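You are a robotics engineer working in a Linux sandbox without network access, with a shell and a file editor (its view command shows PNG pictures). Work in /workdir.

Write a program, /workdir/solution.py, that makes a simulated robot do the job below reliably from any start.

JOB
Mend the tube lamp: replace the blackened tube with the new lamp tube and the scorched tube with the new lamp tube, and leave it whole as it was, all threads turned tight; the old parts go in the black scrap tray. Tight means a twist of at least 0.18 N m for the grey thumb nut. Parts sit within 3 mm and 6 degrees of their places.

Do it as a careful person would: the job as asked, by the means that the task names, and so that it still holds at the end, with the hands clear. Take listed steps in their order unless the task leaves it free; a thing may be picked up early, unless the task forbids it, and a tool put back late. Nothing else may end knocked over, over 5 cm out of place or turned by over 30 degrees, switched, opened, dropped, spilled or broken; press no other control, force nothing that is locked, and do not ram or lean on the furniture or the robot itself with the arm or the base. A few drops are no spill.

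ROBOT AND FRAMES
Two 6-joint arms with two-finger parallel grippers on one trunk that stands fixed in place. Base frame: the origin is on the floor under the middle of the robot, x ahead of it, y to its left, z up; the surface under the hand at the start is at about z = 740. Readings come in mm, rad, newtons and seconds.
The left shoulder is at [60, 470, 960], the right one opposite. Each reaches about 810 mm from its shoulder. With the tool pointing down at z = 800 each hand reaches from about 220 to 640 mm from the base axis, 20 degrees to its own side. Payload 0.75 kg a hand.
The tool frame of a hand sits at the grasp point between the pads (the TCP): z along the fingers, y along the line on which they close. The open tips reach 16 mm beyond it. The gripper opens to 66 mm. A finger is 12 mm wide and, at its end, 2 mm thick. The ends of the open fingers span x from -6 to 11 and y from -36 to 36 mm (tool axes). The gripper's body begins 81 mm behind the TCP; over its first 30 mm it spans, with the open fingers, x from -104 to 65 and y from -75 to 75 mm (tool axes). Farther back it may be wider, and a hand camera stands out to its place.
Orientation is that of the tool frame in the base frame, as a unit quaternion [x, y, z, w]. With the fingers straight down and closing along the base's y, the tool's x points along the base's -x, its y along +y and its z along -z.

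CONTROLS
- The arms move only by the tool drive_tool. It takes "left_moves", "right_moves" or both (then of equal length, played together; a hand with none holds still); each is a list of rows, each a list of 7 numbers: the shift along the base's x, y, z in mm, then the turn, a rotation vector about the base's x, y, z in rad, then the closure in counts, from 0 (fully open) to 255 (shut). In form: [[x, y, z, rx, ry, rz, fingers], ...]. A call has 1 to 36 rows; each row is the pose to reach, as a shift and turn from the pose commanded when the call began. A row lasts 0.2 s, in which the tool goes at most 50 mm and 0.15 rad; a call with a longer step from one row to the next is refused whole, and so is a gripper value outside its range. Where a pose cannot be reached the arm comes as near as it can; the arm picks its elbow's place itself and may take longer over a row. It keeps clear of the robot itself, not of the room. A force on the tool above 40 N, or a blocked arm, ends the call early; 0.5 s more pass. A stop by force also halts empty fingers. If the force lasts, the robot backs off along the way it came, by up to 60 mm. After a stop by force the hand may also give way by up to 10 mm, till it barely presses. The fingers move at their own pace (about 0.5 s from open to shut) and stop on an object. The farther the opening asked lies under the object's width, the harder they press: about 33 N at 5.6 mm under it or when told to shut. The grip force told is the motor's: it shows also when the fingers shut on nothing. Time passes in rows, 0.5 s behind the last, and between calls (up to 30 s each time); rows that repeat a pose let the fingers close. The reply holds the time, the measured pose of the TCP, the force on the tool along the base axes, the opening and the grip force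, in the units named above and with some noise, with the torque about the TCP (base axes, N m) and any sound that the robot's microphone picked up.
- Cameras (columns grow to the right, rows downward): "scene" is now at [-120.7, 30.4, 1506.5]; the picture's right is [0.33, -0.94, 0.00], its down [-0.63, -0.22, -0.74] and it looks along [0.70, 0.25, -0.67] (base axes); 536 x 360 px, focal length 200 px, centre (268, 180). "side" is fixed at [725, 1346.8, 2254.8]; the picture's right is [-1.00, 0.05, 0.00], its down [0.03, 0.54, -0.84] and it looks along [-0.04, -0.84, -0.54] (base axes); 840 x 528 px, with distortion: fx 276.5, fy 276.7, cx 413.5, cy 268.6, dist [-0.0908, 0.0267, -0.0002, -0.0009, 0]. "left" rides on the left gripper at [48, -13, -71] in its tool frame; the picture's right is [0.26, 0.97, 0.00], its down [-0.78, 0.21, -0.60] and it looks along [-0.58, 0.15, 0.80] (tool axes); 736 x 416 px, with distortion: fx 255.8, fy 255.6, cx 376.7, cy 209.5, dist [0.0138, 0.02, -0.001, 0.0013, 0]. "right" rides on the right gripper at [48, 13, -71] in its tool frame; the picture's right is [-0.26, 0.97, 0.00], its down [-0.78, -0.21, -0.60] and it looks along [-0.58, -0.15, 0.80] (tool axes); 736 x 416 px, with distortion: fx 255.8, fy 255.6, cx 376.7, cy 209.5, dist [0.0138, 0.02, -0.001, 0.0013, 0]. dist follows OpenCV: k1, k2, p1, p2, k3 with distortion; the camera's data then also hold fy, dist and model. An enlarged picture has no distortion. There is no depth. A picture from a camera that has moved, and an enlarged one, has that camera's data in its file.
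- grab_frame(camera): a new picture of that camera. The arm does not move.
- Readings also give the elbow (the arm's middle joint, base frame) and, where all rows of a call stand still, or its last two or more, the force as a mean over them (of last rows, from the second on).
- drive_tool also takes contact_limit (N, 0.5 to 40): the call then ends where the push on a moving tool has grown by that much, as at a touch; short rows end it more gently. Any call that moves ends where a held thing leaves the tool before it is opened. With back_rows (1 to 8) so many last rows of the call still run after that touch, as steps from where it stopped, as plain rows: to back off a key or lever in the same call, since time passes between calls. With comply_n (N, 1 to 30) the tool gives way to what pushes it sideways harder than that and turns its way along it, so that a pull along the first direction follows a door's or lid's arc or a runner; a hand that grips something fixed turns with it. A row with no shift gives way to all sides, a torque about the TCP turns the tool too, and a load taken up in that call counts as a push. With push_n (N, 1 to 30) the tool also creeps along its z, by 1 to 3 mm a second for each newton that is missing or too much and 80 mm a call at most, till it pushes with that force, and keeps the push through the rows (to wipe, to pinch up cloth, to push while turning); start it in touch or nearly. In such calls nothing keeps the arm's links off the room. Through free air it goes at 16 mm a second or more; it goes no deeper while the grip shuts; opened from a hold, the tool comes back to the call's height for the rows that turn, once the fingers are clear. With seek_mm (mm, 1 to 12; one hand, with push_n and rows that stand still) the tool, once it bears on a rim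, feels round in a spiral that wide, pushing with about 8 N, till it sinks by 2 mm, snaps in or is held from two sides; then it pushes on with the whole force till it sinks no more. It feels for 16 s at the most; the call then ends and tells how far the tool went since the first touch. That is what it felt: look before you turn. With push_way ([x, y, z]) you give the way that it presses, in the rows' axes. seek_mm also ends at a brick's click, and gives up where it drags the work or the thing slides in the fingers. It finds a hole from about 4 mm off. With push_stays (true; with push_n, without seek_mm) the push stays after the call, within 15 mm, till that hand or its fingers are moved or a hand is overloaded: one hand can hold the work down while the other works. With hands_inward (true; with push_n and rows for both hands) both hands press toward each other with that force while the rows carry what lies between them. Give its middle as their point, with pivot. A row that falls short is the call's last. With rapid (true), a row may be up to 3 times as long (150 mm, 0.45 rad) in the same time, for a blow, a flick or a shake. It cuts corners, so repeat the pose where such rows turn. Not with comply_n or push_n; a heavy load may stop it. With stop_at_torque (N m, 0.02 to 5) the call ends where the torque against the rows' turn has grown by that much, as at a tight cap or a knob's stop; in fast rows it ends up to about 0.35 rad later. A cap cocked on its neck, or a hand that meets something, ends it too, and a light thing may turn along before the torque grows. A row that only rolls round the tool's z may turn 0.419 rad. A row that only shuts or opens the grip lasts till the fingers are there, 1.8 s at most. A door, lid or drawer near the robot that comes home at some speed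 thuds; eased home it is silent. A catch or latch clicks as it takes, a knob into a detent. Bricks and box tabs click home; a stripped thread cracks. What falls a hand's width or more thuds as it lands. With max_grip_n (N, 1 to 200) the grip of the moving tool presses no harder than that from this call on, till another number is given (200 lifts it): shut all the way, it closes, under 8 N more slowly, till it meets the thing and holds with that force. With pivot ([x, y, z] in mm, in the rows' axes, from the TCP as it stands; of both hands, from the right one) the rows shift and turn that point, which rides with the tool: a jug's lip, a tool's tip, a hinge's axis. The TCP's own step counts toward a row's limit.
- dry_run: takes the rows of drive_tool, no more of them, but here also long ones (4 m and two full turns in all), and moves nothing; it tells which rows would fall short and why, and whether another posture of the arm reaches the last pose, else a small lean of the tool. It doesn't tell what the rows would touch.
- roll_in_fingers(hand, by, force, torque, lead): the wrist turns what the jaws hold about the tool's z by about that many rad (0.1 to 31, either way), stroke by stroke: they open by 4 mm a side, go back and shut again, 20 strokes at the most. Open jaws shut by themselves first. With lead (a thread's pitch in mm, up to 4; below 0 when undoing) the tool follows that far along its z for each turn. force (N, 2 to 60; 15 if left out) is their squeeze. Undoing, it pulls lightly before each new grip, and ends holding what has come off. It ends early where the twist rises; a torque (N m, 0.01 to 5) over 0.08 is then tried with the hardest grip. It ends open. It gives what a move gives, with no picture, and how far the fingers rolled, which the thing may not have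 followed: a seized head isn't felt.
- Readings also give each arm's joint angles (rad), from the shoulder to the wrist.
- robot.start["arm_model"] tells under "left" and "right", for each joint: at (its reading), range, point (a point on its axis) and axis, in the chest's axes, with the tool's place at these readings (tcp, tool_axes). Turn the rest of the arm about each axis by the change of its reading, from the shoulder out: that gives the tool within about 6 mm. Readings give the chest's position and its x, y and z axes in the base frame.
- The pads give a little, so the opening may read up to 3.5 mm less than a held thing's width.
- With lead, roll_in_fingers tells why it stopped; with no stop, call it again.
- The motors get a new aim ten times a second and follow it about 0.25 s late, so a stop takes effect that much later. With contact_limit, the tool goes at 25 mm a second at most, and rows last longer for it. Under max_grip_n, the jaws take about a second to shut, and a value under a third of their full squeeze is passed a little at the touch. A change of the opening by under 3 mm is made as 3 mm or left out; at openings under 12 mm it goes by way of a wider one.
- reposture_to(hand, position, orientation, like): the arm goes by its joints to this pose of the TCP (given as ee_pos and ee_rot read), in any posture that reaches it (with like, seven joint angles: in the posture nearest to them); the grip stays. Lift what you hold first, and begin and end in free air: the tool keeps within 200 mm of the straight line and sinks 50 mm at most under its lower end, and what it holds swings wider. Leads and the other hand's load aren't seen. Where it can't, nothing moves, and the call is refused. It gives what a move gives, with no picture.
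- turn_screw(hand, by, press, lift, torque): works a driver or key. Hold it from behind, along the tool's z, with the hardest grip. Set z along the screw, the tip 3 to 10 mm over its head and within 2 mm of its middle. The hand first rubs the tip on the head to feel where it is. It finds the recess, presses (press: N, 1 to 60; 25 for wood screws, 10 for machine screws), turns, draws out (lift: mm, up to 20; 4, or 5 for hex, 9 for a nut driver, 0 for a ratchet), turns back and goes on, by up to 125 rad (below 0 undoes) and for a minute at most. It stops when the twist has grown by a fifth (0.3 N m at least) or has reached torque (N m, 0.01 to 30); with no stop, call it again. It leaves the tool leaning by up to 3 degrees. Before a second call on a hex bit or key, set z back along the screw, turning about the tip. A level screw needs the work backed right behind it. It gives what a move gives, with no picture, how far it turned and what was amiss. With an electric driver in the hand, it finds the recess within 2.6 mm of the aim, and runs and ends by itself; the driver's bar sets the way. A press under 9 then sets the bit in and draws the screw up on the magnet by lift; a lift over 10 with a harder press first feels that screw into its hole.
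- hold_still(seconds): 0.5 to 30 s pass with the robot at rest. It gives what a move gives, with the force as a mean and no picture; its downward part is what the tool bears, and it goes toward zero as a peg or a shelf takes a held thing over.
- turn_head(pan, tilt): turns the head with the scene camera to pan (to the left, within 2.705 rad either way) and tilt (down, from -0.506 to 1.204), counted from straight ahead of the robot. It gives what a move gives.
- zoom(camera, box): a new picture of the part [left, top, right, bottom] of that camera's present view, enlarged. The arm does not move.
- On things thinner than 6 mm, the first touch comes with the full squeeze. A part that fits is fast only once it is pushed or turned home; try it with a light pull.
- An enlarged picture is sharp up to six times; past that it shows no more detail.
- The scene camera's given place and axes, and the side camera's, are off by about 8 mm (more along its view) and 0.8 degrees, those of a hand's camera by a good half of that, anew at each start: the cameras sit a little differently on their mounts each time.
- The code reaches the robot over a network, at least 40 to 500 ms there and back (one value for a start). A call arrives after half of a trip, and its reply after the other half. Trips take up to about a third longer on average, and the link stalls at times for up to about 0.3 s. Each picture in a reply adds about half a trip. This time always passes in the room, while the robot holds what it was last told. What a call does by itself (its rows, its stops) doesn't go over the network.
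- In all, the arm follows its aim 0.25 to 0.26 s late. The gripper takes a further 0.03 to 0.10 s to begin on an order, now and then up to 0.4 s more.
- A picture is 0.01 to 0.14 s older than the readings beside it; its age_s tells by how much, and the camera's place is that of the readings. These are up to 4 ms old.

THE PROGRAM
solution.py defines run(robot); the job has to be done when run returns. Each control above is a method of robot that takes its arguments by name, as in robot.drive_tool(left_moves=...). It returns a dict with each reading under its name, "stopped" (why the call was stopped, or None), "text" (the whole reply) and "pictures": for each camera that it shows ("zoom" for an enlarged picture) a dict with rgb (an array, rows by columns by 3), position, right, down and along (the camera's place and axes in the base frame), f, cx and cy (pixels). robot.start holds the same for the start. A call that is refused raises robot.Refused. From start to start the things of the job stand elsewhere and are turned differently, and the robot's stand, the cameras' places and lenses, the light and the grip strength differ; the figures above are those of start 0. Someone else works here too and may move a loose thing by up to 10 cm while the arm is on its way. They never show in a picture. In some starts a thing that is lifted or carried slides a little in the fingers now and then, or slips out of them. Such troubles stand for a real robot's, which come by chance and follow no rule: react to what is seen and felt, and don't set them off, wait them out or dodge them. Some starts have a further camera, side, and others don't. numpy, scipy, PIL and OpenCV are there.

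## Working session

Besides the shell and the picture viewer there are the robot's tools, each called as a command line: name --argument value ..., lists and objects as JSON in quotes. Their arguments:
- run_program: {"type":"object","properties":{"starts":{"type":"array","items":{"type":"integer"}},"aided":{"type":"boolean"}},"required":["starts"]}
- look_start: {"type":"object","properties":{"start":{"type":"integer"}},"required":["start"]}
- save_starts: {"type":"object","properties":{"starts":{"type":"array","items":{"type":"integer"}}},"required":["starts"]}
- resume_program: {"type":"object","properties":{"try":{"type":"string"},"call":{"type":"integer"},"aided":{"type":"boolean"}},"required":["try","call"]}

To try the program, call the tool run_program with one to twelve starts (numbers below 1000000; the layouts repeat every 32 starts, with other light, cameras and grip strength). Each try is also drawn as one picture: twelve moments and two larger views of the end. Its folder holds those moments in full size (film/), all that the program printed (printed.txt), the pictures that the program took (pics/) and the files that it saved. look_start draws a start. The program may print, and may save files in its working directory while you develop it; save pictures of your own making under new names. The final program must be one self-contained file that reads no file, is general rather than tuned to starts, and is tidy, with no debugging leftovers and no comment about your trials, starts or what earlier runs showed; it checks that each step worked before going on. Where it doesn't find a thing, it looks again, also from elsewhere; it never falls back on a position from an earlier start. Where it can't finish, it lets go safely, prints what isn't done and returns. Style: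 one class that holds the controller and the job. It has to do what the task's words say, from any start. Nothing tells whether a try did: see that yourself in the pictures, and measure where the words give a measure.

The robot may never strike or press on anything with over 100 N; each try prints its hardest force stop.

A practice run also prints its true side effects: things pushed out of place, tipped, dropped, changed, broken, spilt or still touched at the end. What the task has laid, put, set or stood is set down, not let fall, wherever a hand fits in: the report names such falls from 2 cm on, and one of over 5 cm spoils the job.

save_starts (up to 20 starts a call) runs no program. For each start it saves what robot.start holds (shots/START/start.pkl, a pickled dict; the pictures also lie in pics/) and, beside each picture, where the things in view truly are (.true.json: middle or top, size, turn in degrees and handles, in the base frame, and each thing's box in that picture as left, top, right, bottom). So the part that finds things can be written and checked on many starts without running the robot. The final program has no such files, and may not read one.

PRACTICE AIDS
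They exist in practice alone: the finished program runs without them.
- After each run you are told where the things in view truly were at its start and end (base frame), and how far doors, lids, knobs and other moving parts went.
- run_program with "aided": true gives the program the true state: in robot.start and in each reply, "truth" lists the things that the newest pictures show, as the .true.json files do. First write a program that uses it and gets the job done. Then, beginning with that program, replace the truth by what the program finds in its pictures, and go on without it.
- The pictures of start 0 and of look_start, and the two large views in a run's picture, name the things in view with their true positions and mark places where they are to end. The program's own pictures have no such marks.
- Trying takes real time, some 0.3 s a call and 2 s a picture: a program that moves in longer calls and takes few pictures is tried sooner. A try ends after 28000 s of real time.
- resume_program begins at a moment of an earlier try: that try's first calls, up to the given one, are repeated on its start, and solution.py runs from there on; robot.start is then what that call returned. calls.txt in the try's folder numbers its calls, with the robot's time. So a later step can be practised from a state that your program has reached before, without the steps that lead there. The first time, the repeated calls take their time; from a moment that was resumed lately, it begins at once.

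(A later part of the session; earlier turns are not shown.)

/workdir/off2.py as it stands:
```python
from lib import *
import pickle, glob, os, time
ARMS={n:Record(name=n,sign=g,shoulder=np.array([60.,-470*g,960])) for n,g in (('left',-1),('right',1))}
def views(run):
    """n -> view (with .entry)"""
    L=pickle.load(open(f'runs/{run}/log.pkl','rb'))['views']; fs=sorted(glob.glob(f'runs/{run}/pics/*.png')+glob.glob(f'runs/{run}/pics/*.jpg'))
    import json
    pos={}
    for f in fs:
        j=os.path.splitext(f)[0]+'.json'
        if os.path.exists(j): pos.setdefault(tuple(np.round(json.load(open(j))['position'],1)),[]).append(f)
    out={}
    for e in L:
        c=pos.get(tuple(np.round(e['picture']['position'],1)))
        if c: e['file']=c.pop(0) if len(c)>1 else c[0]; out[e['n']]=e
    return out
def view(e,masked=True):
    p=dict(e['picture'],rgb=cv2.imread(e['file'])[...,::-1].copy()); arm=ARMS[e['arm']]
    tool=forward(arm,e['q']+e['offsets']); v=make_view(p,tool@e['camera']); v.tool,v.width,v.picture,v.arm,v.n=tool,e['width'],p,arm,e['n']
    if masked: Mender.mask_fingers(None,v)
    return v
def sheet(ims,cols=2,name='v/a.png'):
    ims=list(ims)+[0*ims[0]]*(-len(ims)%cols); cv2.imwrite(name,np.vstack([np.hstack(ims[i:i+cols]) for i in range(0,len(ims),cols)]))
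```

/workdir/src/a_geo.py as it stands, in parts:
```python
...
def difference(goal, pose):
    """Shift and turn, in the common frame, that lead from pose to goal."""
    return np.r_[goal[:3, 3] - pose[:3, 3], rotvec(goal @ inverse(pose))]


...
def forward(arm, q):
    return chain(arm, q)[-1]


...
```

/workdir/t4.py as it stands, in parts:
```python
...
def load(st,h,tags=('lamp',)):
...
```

```bash
cd /workdir; cat dev/devlib.py; cat dev/all.py; cat t21.py; cat mk.sh
```

```text
# ---- dev only
import pickle, time, sys, contextlib, traceback, base64, zlib
np.set_printoptions(precision=1, suppress=True, linewidth=190)
def draw(view, items, sc=1):
    im = cv2.resize(cv2.cvtColor(view.picture['rgb'], cv2.COLOR_RGB2BGR), None, fx=sc, fy=sc, interpolation=cv2.INTER_CUBIC)
    for shape, pose in items:
        s = project(view, shape, pose)
        if not len(s.spots): continue
        find_edges(view, s, 3); miss = abs(s.found - (s.spots * s.normal).sum(1)[:, None]); good = ((miss < 1.3) & (s.belief > 0)).any(1)
        for p, g, c in zip(s.spots, good, s.clear):
            if c: cv2.circle(im, tuple(np.int32(((p + .5) * sc - .5) * 16)), 13, (0, 170, 0) if g else (0, 0, 255), -1, cv2.LINE_AA, 4)
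    return im
class Dev(Mender):
    def __init__(s, robot):
        s.truth = robot.start.get('truth'); s.ncall = 0; s.log = []; s.moves = []
        class Tap:
            start = robot.start
            Refused = robot.Refused
            def __getattr__(t, name):
                def f(**k):
                    s.ncall += 1
                    r = getattr(robot, name)(**k)
                    if r.get('truth'): s.truth = r['truth']
                    extra = [l for l in r['text'].split('\n') if not l.startswith(('time_s', 'left_', 'right_', 'chest', 'head pan', 'picture', 'stops so far')) and 'joints allow' not in l and l.strip()]
                    if extra and name != 'grab_frame': print(f'    <{s.ncall}>', ' '.join(extra)[:200])
                    return r
                return f
        super().__init__(Tap())
    def look(s, arm, masked=True):
        v = super().look(arm, masked)
        v.n = s.ncall
        p = {k: x for k, x in v.picture.items() if k != 'rgb'}
        s.log.append(dict(n=s.ncall, arm=arm.name, q=v.q, offsets=arm.offsets.copy(), camera=arm.camera.copy(), width=v.width, picture=p, held=arm.held if arm.thing else None, lamp=s.lamp and s.lamp.pose, items=[]))
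        return v
    def note(s, arm, goal, free):
        r = s.reading
        s.moves.append(dict(n=s.ncall, arm=arm.name, q=s.joints(arm), goal=goal, cmd=arm.command.copy(), way=arm.way.copy(), free=free, F=r[arm.name + '_wrist_force'], T=r[arm.name + '_torque']))
    def debug(s, tag, view, shape, fit, before):
        d = inverse(before @ shift(*shape.centre)) @ fit.pose @ shift(*shape.centre)
        print(f'  [{view.n}] {view.arm.name[0]} {tag} share {fit.share:.2f} sup {fit.support:.0f} sc {fit.score:.0f} cov {fit.cover:.2f} sp {max(fit.spread[:2]):.1f} moved', d[:3, 3], np.degrees(rotvec(d)))
        for e in s.log:
            if e['n'] == view.n: e['items'].append((tag, inverse(view.pose) @ fit.pose))
        cv2.imwrite(f'd{view.n:04d}_{tag.replace(" ", "_")}.jpg', draw(view, [(shape, fit.pose)]))
    def show(s, arm, tag='', frame=np.eye(4)):
        r = s.reading; T = inverse(frame) @ s.tool(arm); h = arm.name
        print(f"[{s.ncall}] {h[0]} {tag} t={r['time_s']:.0f} p={T[:3,3]} F={np.array(r[h+'_wrist_force'])} Tz={r[h+'_torque'][2]} w={r[h+'_gripper_width']} f={r[h+'_finger_force']}")
    def tubes(s, tag, name='lamp tube'):
        if s.truth is None: return
        T = s.truth or []
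        L = [t for t in T if t['name'] == 'tube lamp']
        print('   TRUTH', tag, L and (L[0]['centre'], L[0]['yaw']), L and [(apply(inverse(shift(*L[0]['centre']) @ turn(Z, L[0]['yaw'])), t['centre']).round().tolist(), t['yaw'], t['tilt']) for t in T if t['name'] == name])
    def checkpoint(s, name):
        st = {k: v for k, v in s.__dict__.items() if k not in ('robot', 'reading', 'views', 'moves', 'log', 'truth', 'replies')}
        pickle.dump(st, open(f'state_{name}.pkl', 'wb')); print('CHECKPOINT', name, s.ncall, s.reading['time_s'])
    def restore(s):
        n = s.ncall; s.__dict__.update(pickle.loads(zlib.decompress(base64.b64decode(STATE)))); s.ncall += n
        for t in [s.lamp, s.hood, s.reflector, s.stock, s.scrap, *getattr(s, 'nuts', [])]:
            if t: vars(t).update({**vars(make_thing('', 0, 0, t.pose)), **vars(t)})
        if s.reflector: s.reflector.way, s.hood.way = REFLECTOR_WAY, HOOD_WAY
    def dump(s):
        pickle.dump(dict(views=s.log, moves=s.moves), open('log.pkl', 'wb'))
def develop(robot, *steps):
    with open('out.txt', 'w', buffering=1) as out, contextlib.redirect_stdout(out):
        m = Dev(robot)
        try:
            if 'STATE' in globals(): m.restore()
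            for step in steps:
                step(m) if callable(step) else (getattr(m, step)(), m.checkpoint(step))
            print('ALL DONE')
        except Exception: traceback.print_exc(file=out)
        finally: m.dump()
def run(robot):
    develop(robot, lambda m: m.mend())
from off2 import *
import sys
run,a,b=sys.argv[1],int(sys.argv[2]),int(sys.argv[3])
L=pickle.load(open(f'runs/{run}/log.pkl','rb'))
V=[e for e in L['views'] if e['n']<=b and e['lamp'] is not None]
for m in L['moves']:
    if a<=m['n']<=b:
        arm=ARMS[m['arm']]; e=[v for v in V if v['arm']==m['arm']][-1]; lamp=[v for v in V if v['n']<=m['n']][-1]['lamp']
        T=inverse(lamp)@forward(arm,m['q']+e['offsets'])
        print(m['n'],m['arm'][0],apply(T,[5,0,16]),'F',np.array(m['F'])@lamp[:3,:3],'cmd-q',1000*(m['cmd']-m['q']),'way',m['way'].astype(int))
#!/bin/bash
# usage: mk.sh dev/xN.py [state.pkl] -> solution.py with dev tail
cat src/[a-y]_*.py dev/devlib.py > lib.py; cp lib.py solution.py
if [ -n "$2" ]; then python3 -c "
import base64,zlib,sys; print('STATE=%r'%base64.b64encode(zlib.compress(open('$2','rb').read())))" >> solution.py; fi
cat $1 >> solution.py; python3 -m py_compile solution.py
```

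```bash
cd /workdir; cp -r src src_ctx9
cat > t40.py <<'E'
from off2 import *
import sys
run,a,b=sys.argv[1],int(sys.argv[2]),int(sys.argv[3])
L=pickle.load(open(f'runs/{run}/log.pkl','rb'))
prev={}
for m in L['moves']:
    if a<=m['n']<=b:
        arm=ARMS[m['arm']]
        p=prev[m['arm']]
        print(m['n'],m['arm'][0],'err mm',difference(forward(arm,m['q']),forward(arm,m['goal']))[:3],'want',(1000*(m['goal']-p['q']))[:5].round(),'q-goal',(1000*(m['q']-m['goal']))[:5].round(),'q-cmd',(1000*(m['q']-m['cmd']))[:5].round(),'way',m['way'].astype(int)[:5])
    prev[m['arm']]=m
E
./py t40.py 038_start120 433 440; ./py t40.py 038_start120 592 599; ./py t40.py 038_start93 161 168;  ./py t40.py 038_start139 480 487; ./py t40.py 038_start70 496 503
```

```text
435 l err mm [-0.7 -0.7  0.3] want [ -34.  210.  -73. -337. -128.] q-goal [  5.  -2.   2. -19.   4.] q-cmd [ 10.  -0.  10. -16.  23.] way [-1  1 -1 -1 -1]
437 l err mm [-2.4 -0.5 -0.4] want [  -2.   76.    3. -679.  -37.] q-goal [  0.  -3.   0. 189.  -1.] q-cmd [  7.  -1.  -3. 190.  18.] way [-1  1  1 -1 -1]
439 l err mm [-3.2 -0.  -1.5] want [   0.   -0.    4. -196.   -0.] q-goal [ -2.   0.  -1. 255.  -3.] q-cmd [  5.  -1.  -4. 258.  16.] way [-1  1  1 -1 -1]
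440 l err mm [-5.4  0.  -2.5] want [   2.   -0.    1. -255.    3.] q-goal [  1.   0.   4. 250.  -0.] q-cmd [  0.  -1.   0. 255.   7.] way [ 1  1  1 -1  1]
594 l err mm [-0.2  3.2 -4.6] want [ -15.  274. -418.   84.  201.] q-goal [-0. -2. 14. -7.  1.] q-cmd [  7.  -3.  29. -21.  -7.] way [-1  1 -1  1  1]
596 l err mm [-1.7  0.9 -3.6] want [  3.  30.   8.  10. -57.] q-goal [ 4.  2.  6. -8. -2.] q-cmd [  4.   0.   7. -23.  11.] way [ 1  1  1  1 -1]
598 l err mm [-1.1  2.1 -3.5] want [ -4.  11. -29.   9.  13.] q-goal [ 1.  3.  2. -4.  8.] q-cmd [  8.   2.  18. -20.   0.] way [-1  1 -1  1  1]
599 l err mm [ 2.5 -2.7  5. ] want [-1. -3. -2.  4. -8.] q-goal [ -1.   4. -22.  -2.   4.] q-cmd [  7.  45.  -5. -19.  17.] way [-1 -1 -1  1 -1]
163 l err mm [-0.2  0.9 -0.9] want [  -2.    8.  143.    1. -149.] q-goal [-0.  0.  3. -1.  1.] q-cmd [ 2.  7.  3. -1.  5.] way [-1  1  1  1 -1]
165 l err mm [ 0.2  0.9 -1.8] want [  1.  15.  46.  -1. -67.] q-goal [-1. -2. 10. -1. -8.] q-cmd [ 1.  5. 10. -2. -4.] way [-1  1  1  1 -1]
167 l err mm [-0.   0.9 -2.3] want [  1.   3. -12.   1.  10.] q-goal [-1.  3.  2. -1. -0.] q-cmd [ 1.  9. 16. -3. -2.] way [-1  1 -1  1  1]
168 l err mm [ 1.2 -1.1  4.7] want [ 1. -3. -2.  1.  0.] q-goal [-0. -5. -6. -0.  2.] q-cmd [ 0. 35.  9. -3.  0.] way [-1 -1 -1  1  1]
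482 l err mm [-0.4  0.8 -2.8] want [ -29.  264. -379.   -7.  155.] q-goal [-1.  3.  2.  0. -1.] q-cmd [ 2. 10. 16.  3. -1.] way [-1  1 -1 -1  1]
484 l err mm [-1.   0.1 -1.9] want [ -1.  31.   4.  -8. -35.] q-goal [ 1. -1.  7. -1. -2.] q-cmd [ 3.  6. 10.  1.  3.] way [-1  1  1 -1 -1]
486 l err mm [-0.4  0.3 -2.1] want [ 0. -6.  7. -4. -7.] q-goal [-1.  1.  3.  2. -3.] q-cmd [ 2. 44.  7.  5.  2.] way [-1 -1  1 -1 -1]
487 l err mm [ 0.5 -0.4  5.1] want [ 1. -1. -3. -2.  3.] q-goal [ -1. -15.  14.   2.  -8.] q-cmd [ 1. 28. 28.  5. -8.] way [-1 -1 -1 -1  1]
496 r err mm [ 0.7 -1.  -1.7] want [ -81.  109. -190.  163.  224.] q-goal [-1.  4. -3. -5. -0.] q-cmd [ 2. 10. 13. -8. -2.] way [-1  1 -1  1  1]
498 r err mm [-0.2 -0.7  1.1] want [  50.  166. -199.  -40.    3.] q-goal [-1. -0. -4. -2.  9.] q-cmd [-5.  7. 11. -1.  8.] way [ 1  1 -1 -1  1]
500 r err mm [-0.3 -0.8  0.7] want [  1.  38.   2.  22. -40.] q-goal [ 0. -5.  8. -4. -4.] q-cmd [-3.  2. 11. -8.  0.] way [ 1  1  1  1 -1]
502 r err mm [-0.4 -0.  -1. ] want [  1.  11. -19.   3.   5.] q-goal [ 1.  2. -1. -3.  1.] q-cmd [-2.  8. 13. -7.  1.] way [ 1  1 -1  1  1]
503 r err mm [0.7 1.1 4.3] want [-1. -2.  1.  3. -1.] q-goal [  1. -11.  11.   7. -11.] q-cmd [-1. 31. 25.  2. -8.] way [ 1 -1 -1  1 -1]
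```

```bash
cd /workdir; cat off2.py; cat sh.py; ls runs/038_start120/pics | head -3; ls runs/038_start120/pics | wc -l; cat src/b_vision.py
```

```text
from lib import *
import pickle, glob, os, time
ARMS={n:Record(name=n,sign=g,shoulder=np.array([60.,-470*g,960])) for n,g in (('left',-1),('right',1))}
def views(run):
    """n -> view (with .entry)"""
    L=pickle.load(open(f'runs/{run}/log.pkl','rb'))['views']; fs=sorted(glob.glob(f'runs/{run}/pics/*.png')+glob.glob(f'runs/{run}/pics/*.jpg'))
    import json
    pos={}
    for f in fs:
        j=os.path.splitext(f)[0]+'.json'
        if os.path.exists(j): pos.setdefault(tuple(np.round(json.load(open(j))['position'],1)),[]).append(f)
    out={}
    for e in L:
        c=pos.get(tuple(np.round(e['picture']['position'],1)))
        if c: e['file']=c.pop(0) if len(c)>1 else c[0]; out[e['n']]=e
    return out
def view(e,masked=True):
    p=dict(e['picture'],rgb=cv2.imread(e['file'])[...,::-1].copy()); arm=ARMS[e['arm']]
    tool=forward(arm,e['q']+e['offsets']); v=make_view(p,tool@e['camera']); v.tool,v.width,v.picture,v.arm,v.n=tool,e['width'],p,arm,e['n']
    if masked: Mender.mask_fingers(None,v)
    return v
def sheet(ims,cols=2,name='v/a.png'):
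    ims=list(ims)+[0*ims[0]]*(-len(ims)%cols); cv2.imwrite(name,np.vstack([np.hstack(ims[i:i+cols]) for i in range(0,len(ims),cols)]))
import sys, cv2, numpy as np, glob
# usage: sh.py cols files... -> v/a.png
cols=int(sys.argv[1]); fs=[f for a in sys.argv[2:] for f in sorted(glob.glob(a))]
ims=[cv2.imread(f) for f in fs]; h,w=ims[0].shape[:2]
ims=[cv2.resize(i,(w,h)) for i in ims]
for i,f in zip(ims,fs): cv2.putText(i,f.split('/')[-1][:30],(5,15),0,0.5,(255,0,255),1)
ims+= [0*ims[0]]*(-len(ims)%cols)
cv2.imwrite('v/a.png',np.vstack([np.hstack(ims[i:i+cols]) for i in range(0,len(ims),cols)]))
0

# ---------------------------------------------------------------- edge models and pictures

def edge(points, along, faces, radius=0.0, kind="edge"):
    """Samples of one edge. kind: edge, seam (a dark line), rim (dark to its left) or outline (of a cylinder)."""
    points = np.array(points, float)
    spread = lambda value: np.broadcast_to(np.array(value, float), points.shape)
    fill = lambda value: np.full(len(points), value)
    return dict(points=points, along=spread(along), face1=spread(faces[0]), face2=spread(faces[-1]),
                radius=fill(float(radius)), seam=fill(kind == "seam"), rim=fill(kind == "rim"),
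                outline=fill(kind == "outline"),
                pitch=fill(np.linalg.norm(np.diff(points, axis=0), axis=1).mean()))


def line(start, end, faces, count, **options):
    start, end = np.array(start, float), np.array(end, float)
    steps = (np.arange(count)[:, None] + 0.5) / count
    return edge(start + steps * (end - start), unit(end - start), faces, **options)


def ring(centre, radius, count, faces=(Z,)):
    angles = np.arange(count) * 2 * np.pi / count
    radial = np.c_[np.cos(angles), np.sin(angles), 0 * angles]
    return edge(centre + radius * radial, np.cross(Z, radial), [radial if f is None else f for f in faces])


def model(edges, solids=(), centre=(0, 0, 0)):
    fields = {key: np.concatenate([e[key] for e in edges]) for key in edges[0]}
    return Record(solids=[np.array(s, float) for s in solids], centre=np.array(centre, float), **fields)


def hidden(points, eye, solids):
    sight = eye - points
    sight[abs(sight) < 1e-6] = 1e-6
    length = np.linalg.norm(sight, axis=1)
    result = np.zeros(len(points), bool)
    for low, high in solids:
        a, b = (low + 0.7 - points) / sight, (high - 0.7 - points) / sight
        enter, leave = np.minimum(a, b).max(1), np.maximum(a, b).min(1)
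        result |= (leave > np.maximum(enter, 0)) & (enter < 1) & (leave * length > 1.5)
    return result


def seen_from(shape, eye):
    """The model's edge points as they appear from an eye, and which of them show."""
    sight = unit(eye - shape.points)
    a, b = (sight * shape.face1).sum(1), (sight * shape.face2).sum(1)
    outward = unit(np.cross(sight, shape.along))
    outward *= np.where(((shape.face1 + shape.face2) * outward).sum(1) < 0, -1, 1)[:, None]
    shows = np.where(shape.radius != 0, (np.minimum(a, b) < 0.1) & (np.maximum(a, b) > -0.1),
                     np.maximum(a, b) > 0.08) | shape.outline
    points = shape.points + outward * shape.radius[:, None]
    return points, shows & ~hidden(points, eye, shape.solids)


def make_view(picture, pose):
    image = cv2.GaussianBlur(np.ascontiguousarray(picture["rgb"], np.uint8), (0, 0), 0.8)
    return Record(pose=pose, image=image, size=np.array(image.shape[1::-1]),
                  focal=np.array([picture["f"], picture.get("fy", picture["f"])], float),
                  centre=np.array([picture["cx"], picture["cy"]]) - 0.5,
                  lens=np.array(picture.get("dist", np.zeros(5)), float),
                  blocked=np.zeros(image.shape[:2], np.uint8))


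def pixels(view, points):
    local = apply(inverse(view.pose), points)
    depth = np.maximum(local[..., 2], 2.0)
    x, y, k = local[..., 0] / depth, local[..., 1] / depth, view.lens
    r = np.minimum(x * x + y * y, 4)
    scale = 1 + r * (k[0] + r * k[1])
    return np.stack([x * scale + 2 * k[2] * x * y + k[3] * (r + 2 * x * x),
                     y * scale + k[2] * (r + 2 * y * y) + 2 * k[3] * x * y], -1) * view.focal + view.centre


def in_picture(view, spots, margin=4):
    return ((spots > margin) & (spots < view.size - 1 - margin)).all(-1)


def is_clear(view, spots):
    cells = np.clip(spots, 0, view.size - 1).astype(int)
    return in_picture(view, spots) & (view.blocked[cells[..., 1], cells[..., 0]] == 0)


def block(view, points):
    """Mark what the convex hull of the points covers in a view."""
    spots = np.clip(pixels(view, points), -20000, 20000)
    cv2.fillConvexPoly(view.blocked, cv2.convexHull(spots.astype(np.int32)), 1)


def project(view, shape, pose):
    points, shows = seen_from(shape, apply(inverse(pose), view.pose[:3, 3]))
    world = apply(pose, points)
    depth = apply(inverse(view.pose), world)[:, 2]
    spots = pixels(view, world)
    tangent = pixels(view, world + shape.along @ pose[:3, :3].T) - spots
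    length = np.linalg.norm(tangent, axis=1)
    index = np.flatnonzero(shows & (depth > 20) & (length * depth > 0.2 * view.focal[0]) & in_picture(view, spots))
    return Record(total=shows.sum(), points=points[index], spots=spots[index], seam=shape.seam[index], rim=shape.rim[index],
                  normal=unit(tangent[index])[:, ::-1] * [-1, 1], clear=is_clear(view, spots[index]),
                  weight=np.minimum(1, length * shape.pitch / 5)[index])


def find_edges(view, samples, reach):
    """The four strongest edges across each sample: their places along its normal, and a belief in each."""
    steps = np.arange(-reach - 2, reach + 3)
    grid = (samples.spots[:, None] + steps[:, None] * samples.normal[:, None]).astype(np.float32)
    side = (samples.normal[:, None, ::-1] * [1, -1]).astype(np.float32)
    profile = np.mean([cv2.remap(view.image, grid + k * side, None, cv2.INTER_LINEAR, borderMode=cv2.BORDER_REPLICATE)
                       for k in (-3, -1.5, 0, 1.5, 3)], axis=0, dtype=np.float32)
    blocked = cv2.remap(view.blocked, grid, None, cv2.INTER_NEAREST, borderValue=1)[:, 2:-2]
    grey = np.pad(profile.mean(2), ((0, 0), (1, 1)), "edge")
    strength = np.where(samples.seam[:, None], np.minimum(grey[:, 4:], grey[:, :-4]) - grey[:, 2:-2],
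                        np.linalg.norm(profile[:, 2:] - profile[:, :-2], axis=2) / 2)
    strength = np.where(samples.rim[:, None], grey[:, 3:-1] - grey[:, 1:-3] - 8, strength)
    a, b, c = strength[:, :-2], strength[:, 1:-1], strength[:, 2:]
    peaks = np.where((b >= a) & (b > c) & (b > 2) & (blocked == 0), b, 0) * samples.clear[:, None]
    places = steps[2:-2] + 0.5 * (a - c) / np.minimum(a - 2 * b + c, -1e-6)
    best = np.argsort(-peaks, axis=1)[:, :4]
    peaks = np.take_along_axis(peaks, best, 1)
    samples.found = (samples.spots * samples.normal).sum(1)[:, None] + np.take_along_axis(places, best, 1)
    samples.belief = peaks / (peaks + 5)
    samples.washed_out = profile.min((1, 2)) > 240


def track(views, shape, guess, doubt, reaches=(14, 7, 4, 3), start=None):
    """Fit a model's pose to the edges in the views. doubt: mm and degrees along the model's axes.

    The result tells the share of the edges in view that match, and how much of the whole model they cover."""
    prior = np.diag(1 / np.r_[doubt[:3], np.radians(doubt[3:])] ** 2)
    pose = guess if start is None else start
    offset = about(-shape.centre, inverse(guess) @ pose)
    x = np.r_[offset[:3, 3], rotvec(offset)]
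    for reach in reaches:
        used = [(view, project(view, shape, pose)) for view in views]
        used = [(view, s) for view, s in used if s.clear.sum() > 3]
        if not used:
            return Record(pose=guess, score=0.0, share=0.0, support=0.0, cover=0.0, spread=np.array(doubt))
        for view, s in used:
            find_edges(view, s, reach)
        for blur in np.geomspace(reach * 0.6, max(reach * 0.22, 0.7), 5):
            matrix, pull = prior.copy(), -prior @ x
            for view, s in used:
                probes = s.points + np.vstack([np.zeros(3), 0.1 * np.eye(3)])[:, None]
                across = (pixels(view, apply(pose, probes)) * s.normal).sum(2)
                slope = (across[1:] - across[0]).T / 0.1
                s.rows = np.c_[slope, np.cross(s.points - shape.centre, slope)]
                s.miss = s.found - across[0][:, None]
                match = s.belief * np.exp(-0.5 * (s.miss / blur) ** 2)
                s.match = match / (match.sum(1)[:, None] + 0.15)
                weight = 0.3 * s.weight / blur ** 2
                matrix += s.rows.T @ (s.rows * (weight * s.match.sum(1))[:, None])
                pull += s.rows.T @ (weight * (s.match * s.miss).sum(1))
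            x = x + np.linalg.solve(matrix, pull)
            pose = guess @ about(shape.centre, shift(*x[:3]) @ rotation(x[3:]))
    match = np.concatenate([s.match.max(1) for _, s in used])
    weight = np.concatenate([s.weight * s.clear * np.where(s.washed_out & (s.match.max(1) < 0.5), 0.25, 1) for _, s in used])
    support = weight @ (match > 0.5)
    return Record(pose=pose, score=weight @ (1.5 * match - 0.5) - 0.5 * x @ prior @ x, support=support,
                  share=support / weight.sum(), cover=(match > 0.5).sum() / sum(s.total for _, s in used),
                  spread=np.sqrt(np.diag(np.linalg.inv(matrix))) * [1, 1, 1, 57.3, 57.3, 57.3])


def edge_maps(image, blocked, blur):
    """For eight directions, how much of an edge with that normal lies near each pixel."""
    gx, gy = cv2.Sobel(image, cv2.CV_32F, 1, 0) / 8, cv2.Sobel(image, cv2.CV_32F, 0, 1) / 8
    total = np.sqrt((gx ** 2 + gy ** 2).sum(2))
    maps = []
    for angle in np.arange(8) * np.pi / 8:
        part = np.linalg.norm(gx * np.float32(np.cos(angle)) + gy * np.float32(np.sin(angle)), axis=2)
        part = np.where((part > 0.93 * total) & (blocked == 0), part / (part + 6), 0).astype(np.float32)
        maps.append(cv2.GaussianBlur(cv2.dilate(part, np.ones((3, 3))), (0, 0), blur))
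    return np.array(maps)


def direction_bins(normals):
    return np.round(np.arctan2(normals[:, 1], normals[:, 0]) / np.pi * 8).astype(int) % 8


def peaks_of(score, count, apart=9):
    rows, columns = np.nonzero(score == cv2.dilate(score, np.ones((apart, apart))))
    order = np.argsort(-score[rows, columns])[:count]
    return list(zip(rows[order], columns[order]))


def locate(view, shape, guess, doubt, reach=30, swing=False):
    """Like track, but first slides the model over the picture by up to `reach` pixels.

    With swing, the camera's own turn is in doubt as well as the thing's place."""
    maps = np.pad(edge_maps(view.image, view.blocked, 2), ((0, 0), (reach, reach), (reach, reach)))
    eye, centre = view.pose[:3, 3], apply(guess, shape.centre)
    sight, leeway = unit(centre - eye), guess[:3, :3] * doubt[:3]
    slope = (pixels(view, centre + 0.01 * leeway.T) - pixels(view, centre)).T / 0.01
    gain = leeway @ np.linalg.pinv(slope)
    depth_step = sight * min(10, 1 / norm(np.linalg.solve(leeway, sight)))
    starts = []
    for nearer in (0, -1, 1):
        for spin in (0, -doubt[5], doubt[5]):
            base = shift(*nearer * depth_step) @ guess @ about(shape.centre, turn(Z, spin))
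            s = project(view, shape, base)
            score = np.zeros((2 * reach + 1, 2 * reach + 1), np.float32)
            for (u, v), k, weight in zip(s.spots.astype(int) + reach, direction_bins(s.normal), s.weight):
                score += weight * maps[k, v - reach:v + reach + 1, u - reach:u + reach + 1]
            for v, u in peaks_of(score, 3):
                slide = gain @ [u - reach, v - reach]
                starts.append((score[v, u], shift(*slide) @ base))
                if swing:
                    starts.append((score[v, u], about(eye, rotation(np.cross(sight, unit(centre + slide - eye)))) @ base))
    starts = [guess] + [pose for _, pose in sorted(starts, key=lambda start: -start[0])[:16 if swing else 8]]
    best = max((track([view], shape, guess, doubt, (8, 4, 3), start) for start in starts), key=lambda fit: fit.score)
    return max(best, track([view], shape, guess, doubt, start=best.pose), key=lambda fit: fit.score)


def top_view(view, height, low, high, cell):
    """The view laid on a level plane: the picture, and where it shows nothing."""
    xs, ys = np.meshgrid(np.arange(low[0], high[0], cell), np.arange(low[1], high[1], cell))
    points = np.dstack([xs, ys, np.full(xs.shape, height)])
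    spots = pixels(view, points)
    steep = unit(view.pose[:3, 3] - points)[..., 2] > 0.5
    shown = is_clear(view, spots) & steep & (apply(inverse(view.pose), points)[..., 2] > 20)
    return cv2.remap(view.image, spots.astype(np.float32), None, cv2.INTER_LINEAR), (~shown).astype(np.uint8)


def search(view, shape, low, high, yaws, cell, count, floor=TABLE):
    """Places where a model might stand on a floor, from a view laid on the plane of its top."""
    level = shape.centre[2]
    points, shows = seen_from(shape, shape.centre + 2000 * Z)
    shows &= (abs(points[:, 2] - level) < 10) & (abs(shape.along[:, 2]) < 0.5)
    margin = int(np.linalg.norm(points[shows, :2], axis=1).max() / cell) + 2
    image, blind = top_view(view, floor + level, np.array(low) - margin * cell, np.array(high) + margin * cell, cell)
    blind = cv2.dilate(blind, np.ones((3, 3)))
    maps = np.where(blind, np.float32(0.08), edge_maps(image, blind, 1.5))
    height, width = np.array(blind.shape) - 2 * margin
    scores = np.zeros((len(yaws), height, width), np.float32)
    for score, yaw in zip(scores, yaws):
        spots = np.round(apply(turn(Z, yaw), points[shows])[:, :2] / cell).astype(int) + margin
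        bins = direction_bins(apply(turn(Z, yaw + 90), shape.along[shows]))
        for (u, v), k, pitch in zip(spots, bins, shape.pitch[shows]):
            score += np.float32(pitch) * maps[k, v:v + height, u:u + width]
    return [shift(low[0] + u * cell, low[1] + v * cell, floor) @ turn(Z, yaws[scores[:, v, u].argmax()])
            for v, u in peaks_of(scores.max(0), count, 5)]


def tint(colours):
    """Redness and yellowness, whatever the brightness."""
    return -np.diff(np.log(np.asarray(colours) + 8.0), axis=-1)


def wood_likeness(views, lamp):
    """For one camera's views laid on the table: near 1 where they show wood, less elsewhere, nan where blind."""
    label = apply(lamp, [[s * 115, y, FLANGE] for s in SIDES for y in (105, 120, 135)])
    white = np.median(tint(np.concatenate([sample(view, label) for view in views] + [[[200] * 3]])), axis=0)
    tints = []
    for view in views:
        view = Record(**{**vars(view), "blocked": view.blocked.copy()})
        block(view, apply(lamp, corners(*LAMP_BOX)))
        image, blind = top_view(view, TABLE, MAP_LOW, MAP_HIGH, MAP_CELL)
        tints.append(np.where((blind | (image.min(2) > 215))[..., None], np.nan, tint(image) - white).astype(np.float32))
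    tints = np.array(tints)
    middle = tints[:, (abs(MAP_POINTS[..., :2] - [450, 150]) < [150, 500]).all(2)].reshape(-1, 2)
    wood = np.median(middle[middle[:, 1] > np.nanmedian(middle[:, 1])], axis=0)
    return (tints @ wood - abs(tints @ [wood[1], -wood[0]])) / (wood @ wood)


def sample(view, points):
    spots = pixels(view, points)
    cells = spots[is_clear(view, spots)].round().astype(int)
    return view.image[cells[:, 1], cells[:, 0]]
ls: cannot access 'runs/038_start120/pics': No such file or directory
ls: cannot access 'runs/038_start120/pics': No such file or directory
```

```bash
cd /workdir; ls runs/038_start120 | grep -v "^d0" ; ls runs/038_start120 | grep -c "^d0"; for d in runs/038_start*; do echo $d $(grep "find scrap" $d/out.txt | sed -E 's/.*share ([0-9.]+) sup ([0-9]+) sc -?[0-9]+ cov ([0-9.]+) sp ([0-9.]+) moved \[([^]]*)\].*/| \1 c\3 s\4 [\5]/'); done; df -h /workdir | tail -1; du -sh runs
```

```text
calls.txt
d1010_fix_lamp.jpg
d1012_fix_lamp.jpg
d1014_fix_lamp.jpg
d1016_fix_lamp.jpg
d1032_fix_lamp.jpg
d1034_fix_lamp.jpg
d1036_fix_lamp.jpg
d1045_fix_lamp.jpg
film.png
log.pkl
out.txt
printed.txt
solution.py
state_arrange_bench.pkl
state_black.pkl
state_change_tubes.pkl
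state_close_up.pkl
state_hood.pkl
state_map_table.pkl
state_nuts.pkl
state_open_up.pkl
state_put_lamp_home.pkl
state_reflector.pkl
state_scorc.pkl
state_survey.pkl
198
runs/038_start120 | 0.89 c0.52 s3.0 [ 0.1 -3.7 -1.9] | 1.00 c1.00 s0.4 [-0.7 -0.7 -2.5] | 1.00 c0.62 s3.2 [ 1.7 7.2 -2.7] | 1.00 c1.00 s0.4 [-1.6 -7.2 2.3]
runs/038_start132 | 0.98 c0.70 s2.6 [ 2.2 0.6 -2.1] | 1.00 c1.00 s0.4 [-0.7 -0.3 1.9] | 1.00 c0.71 s2.6 [ 2.9 -1.3 -1.6] | 1.00 c1.00 s0.4 [-3.5 1.5 1.5]
runs/038_start137 | 0.97 c0.91 s0.8 [2. 1.5 0.3] | 1.00 c1.00 s0.6 [-1.6 2.2 -3.9] | 0.92 c0.84 s0.9 [ 2.1 -2.5 4.3] | 1.00 c1.00 s0.3 [-2.5 -3.1 -1.5]
runs/038_start139 | 1.00 c0.73 s2.6 [ 0.9 7.2 -1.5] | 0.98 c0.98 s0.4 [-1.8 -1.3 3.1] | 1.00 c0.70 s2.6 [ 1.4 3.5 -2.2] | 0.98 c0.98 s0.4 [-1.4 -3.1 2.3]
runs/038_start157 | 1.00 c0.69 s2.8 [ 1.9 -6.3 1.6] | 1.00 c1.00 s0.4 [-2.7 0.4 -5.9] | 1.00 c0.70 s2.7 [ 2.4 -0.8 5.7] | 1.00 c1.00 s0.4 [-2. 0.5 -6. ]
runs/038_start66 | 1.00 c0.69 s2.7 [ 0.4 -2.4 2.9] | 1.00 c0.91 s0.6 [ 0.9 2.6 -7.2] | 0.91 c0.71 s3.6 [-1.9 -0.8 8.8] | 1.00 c0.92 s0.6 [ 1.8 1.2 -8.9]
runs/038_start70 | 1.00 c0.73 s2.6 [ 1.5 -4.9 0.7] | 0.98 c0.95 s0.5 [-0.4 1.1 -7.3] | 1.00 c0.74 s2.6 [-0.2 -0.9 7.3] | 0.99 c0.97 s0.5 [ 0.7 1. -7.3]
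runs/038_start82 | 1.00 c0.66 s2.5 [-0.2 1.4 -3.8] | 0.98 c0.98 s0.5 [ 1.6 -2.4 -0.9] | 1.00 c0.68 s2.5 [-1.7 1.6 0.5] | 1.00 c1.00 s0.5 [ 1.8 -1.3 -0.6]
runs/038_start84 | 1.00 c0.74 s2.4 [-4.2 4.3 -6.3] | 0.99 c0.99 s0.5 [ 1.6 -4. -0.5] | 1.00 c0.72 s2.6 [-2.7 3.2 1. ] | 1.00 c1.00 s0.5 [ 2.5 -3.2 -1.1]
runs/038_start87 | 0.88 c0.54 s3.4 [-0.2 -2.5 -2. ] | 1.00 c1.00 s0.4 [-0.6 0.5 -3.5] | 0.89 c0.59 s3.3 [-5.5 -4.7 9.6] | 1.00 c1.00 s0.4 [ 5.6 4.7 -9.8]
runs/038_start93 | 1.00 c0.72 s2.7 [ 3.3 -6.2 1.7] | 1.00 c1.00 s0.4 [-2.7 0.4 -5.4] | 1.00 c0.73 s2.7 [ 2.9 -0.8 5.1] | 1.00 c1.00 s0.4 [-2.8 1.1 -5.1]
runs/038_start99 | 1.00 c0.69 s2.0 [-9.7 -1. 8.8] | 1.00 c1.00 s0.7 [ 8.1 3.3 -13.2] | 0.98 c0.65 s2.0 [-13.1 -3.4 14.1] | 1.00 c1.00 s0.7 [ 12.8 3.9 -14.9]
/dev/vda        252G  3.8G   78G   5% /
2.2G	runs
```

```bash
cd /workdir; ./py sh.py 2 runs/038_start99/d0619_sits.jpg runs/038_start99/d0621_sits.jpg runs/038_start87/d0515_sits.jpg runs/038_start87/d0517_sits.jpg
```

```text
(no output)
```

View /workdir/v/a.png

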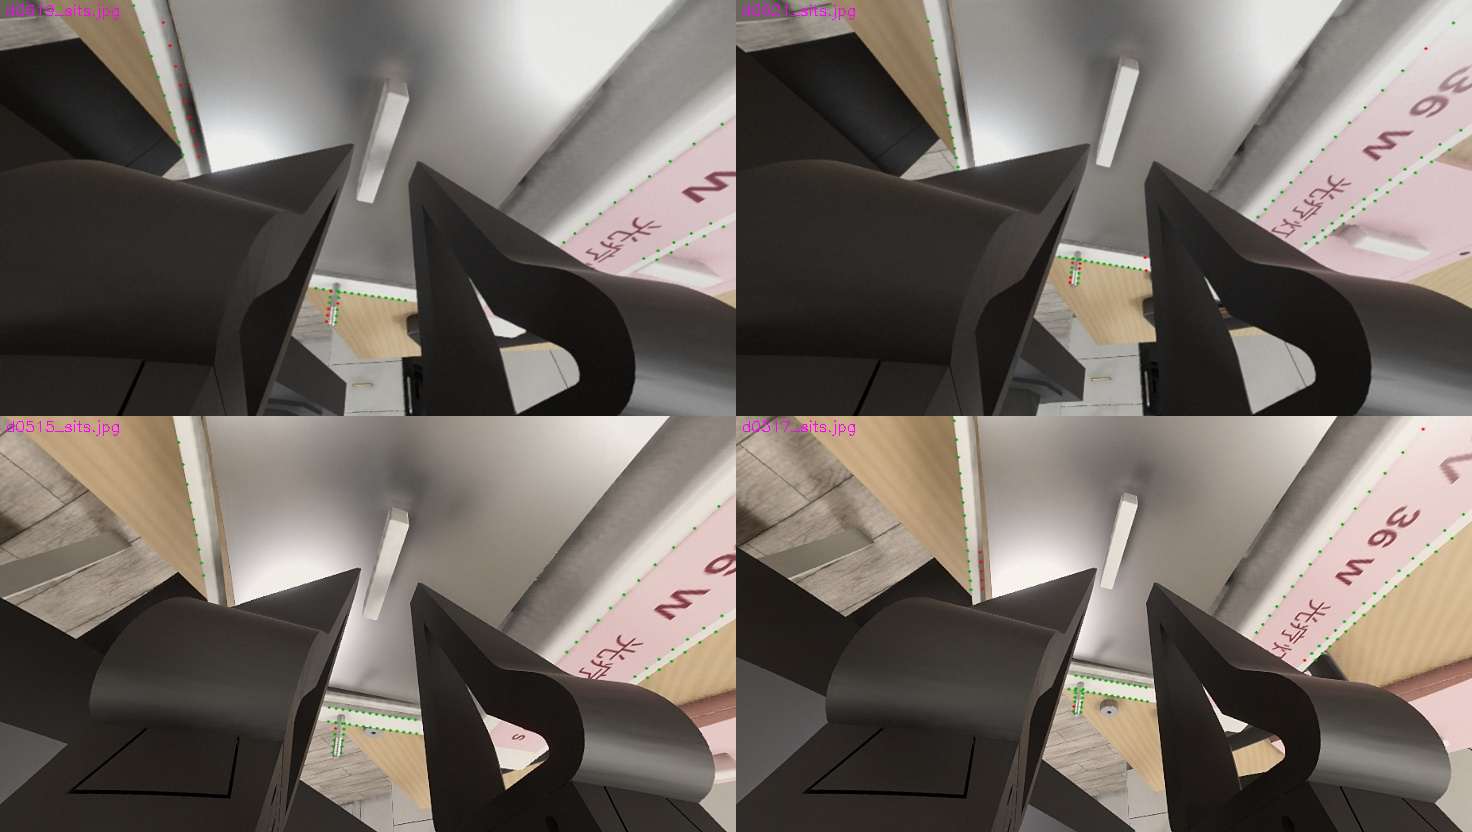

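```bash
cd /workdir; for d in runs/038_start*; do echo $d; awk '/CHECKPOINT reflector/{p=1} /CHECKPOINT hood/{p=0} p' $d/out.txt | grep -E "\] [lr] (lead|way)" | sed -E 's/ t=.*//; s/^\[[0-9]+\] //' | sed -E 's/way (\[[^]]*\]) \[[^]]*\] short/\1/' | tr '\n' ' ' | sed 's/. lead/\n   lead/g'; echo; done | grep -v '^$' | cut -c1-150
```

```text
runs/038_start120
   lead [ 0.3 -1.7 35.7] l [ 0.6 -0.2 23.4] -0.6 l [ 1.   0.6 13.8] -0.2 l [ 1.   1.2 -0.1] 2.9 
runs/038_start132
   lead [-0.5 -0.3 36.2] l [-0.1 -0.6 22.5] -1.5 l [ 0.3 -0.5 13.7] -0.3 l [ 0.3  0.6 -0.4] 2.6 
runs/038_start137
   lead [ 0.  -1.2 35.4] l [ 0.2 -0.7 24.4] 0.4 l [-0.8 -0.1 11.8] -2.2 l [ 0.5  0.1 -0.7] 2.3 
runs/038_start139
   lead [ 0.5 -2.3 33.1] l [-1.5  0.1 25.2] 1.2 l [-1.9  0.3 13.7] -0.3 l [-0.5  1.7 -0.1] 2.9 
runs/038_start157
   lead [-0.1 -0.6 37.5] l [-0.9  0.3 23. ] -1.0 l [-0.8  0.4 13.6] -0.4 l [-0.5  1.5  0.3] 3.3 
runs/038_start66
   lead [-1.5 -1.4 35.2] l [-1.6 -1.5 30.7] 6.7 
   lead [ 0.3 -0.4 35.8] l [ 2.1 -1.7 26.6] 2.6 l [ 2.5 -1.4 24.9] 10.9 
   lead [-0.2 -3.8 28.2] l [ 0.4 -4.6 23.8] -0.2 l [ 0.  -3.2 13.4] -0.6 l [-2.4 -3.9  1.7] 4.7 
runs/038_start70
   lead [-0.1 -1.6 34.7] l [-0.7 -0.2 21.1] -2.9 l [-0.4 -0.1 13.2] -0.8 l [ 0.2  0.4 -0. ] 3.0 
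runs/038_start82
   lead [ 0.2 -0.7 36.4] r [-2.  -1.5 30.5] 6.5 
   lead [ 0.8 -1.4 34.5] r [-0.6 -1.6 25.1] 1.1 r [-3.3 -1.4 19.5] 5.5 
   lead [ 1.7 -2.7 34.8] r [ 1.  -3.2 21.8] -2.2 r [ 0.5 -4.3 12.5] -1.5 r [-0.2 -4.8 -0.3] 2.7 
runs/038_start84
   lead [-0.3 -1.5 35.6] l [ 1.3 -1.  31.9] 7.9 
   lead [-0.3 -1.8 35.2] l [ 2.1 -1.1 30.7] 6.7 
   lead [-0.5 -1.2 36.2] l [-0.5 -1.4 22.9] -1.1 l [-0.  -1.1 12.8] -1.2 l [-0.1 -0.5 -0.2] 2.8 
runs/038_start87
runs/038_start93
   lead [-0.4 -2.3 35.1] l [-0.2 -0.7 22.6] -1.4 l [-0.  -0.8 13.9] -0.1 l [0.3 0.9 0.1] 3.1 
runs/038_start99
```

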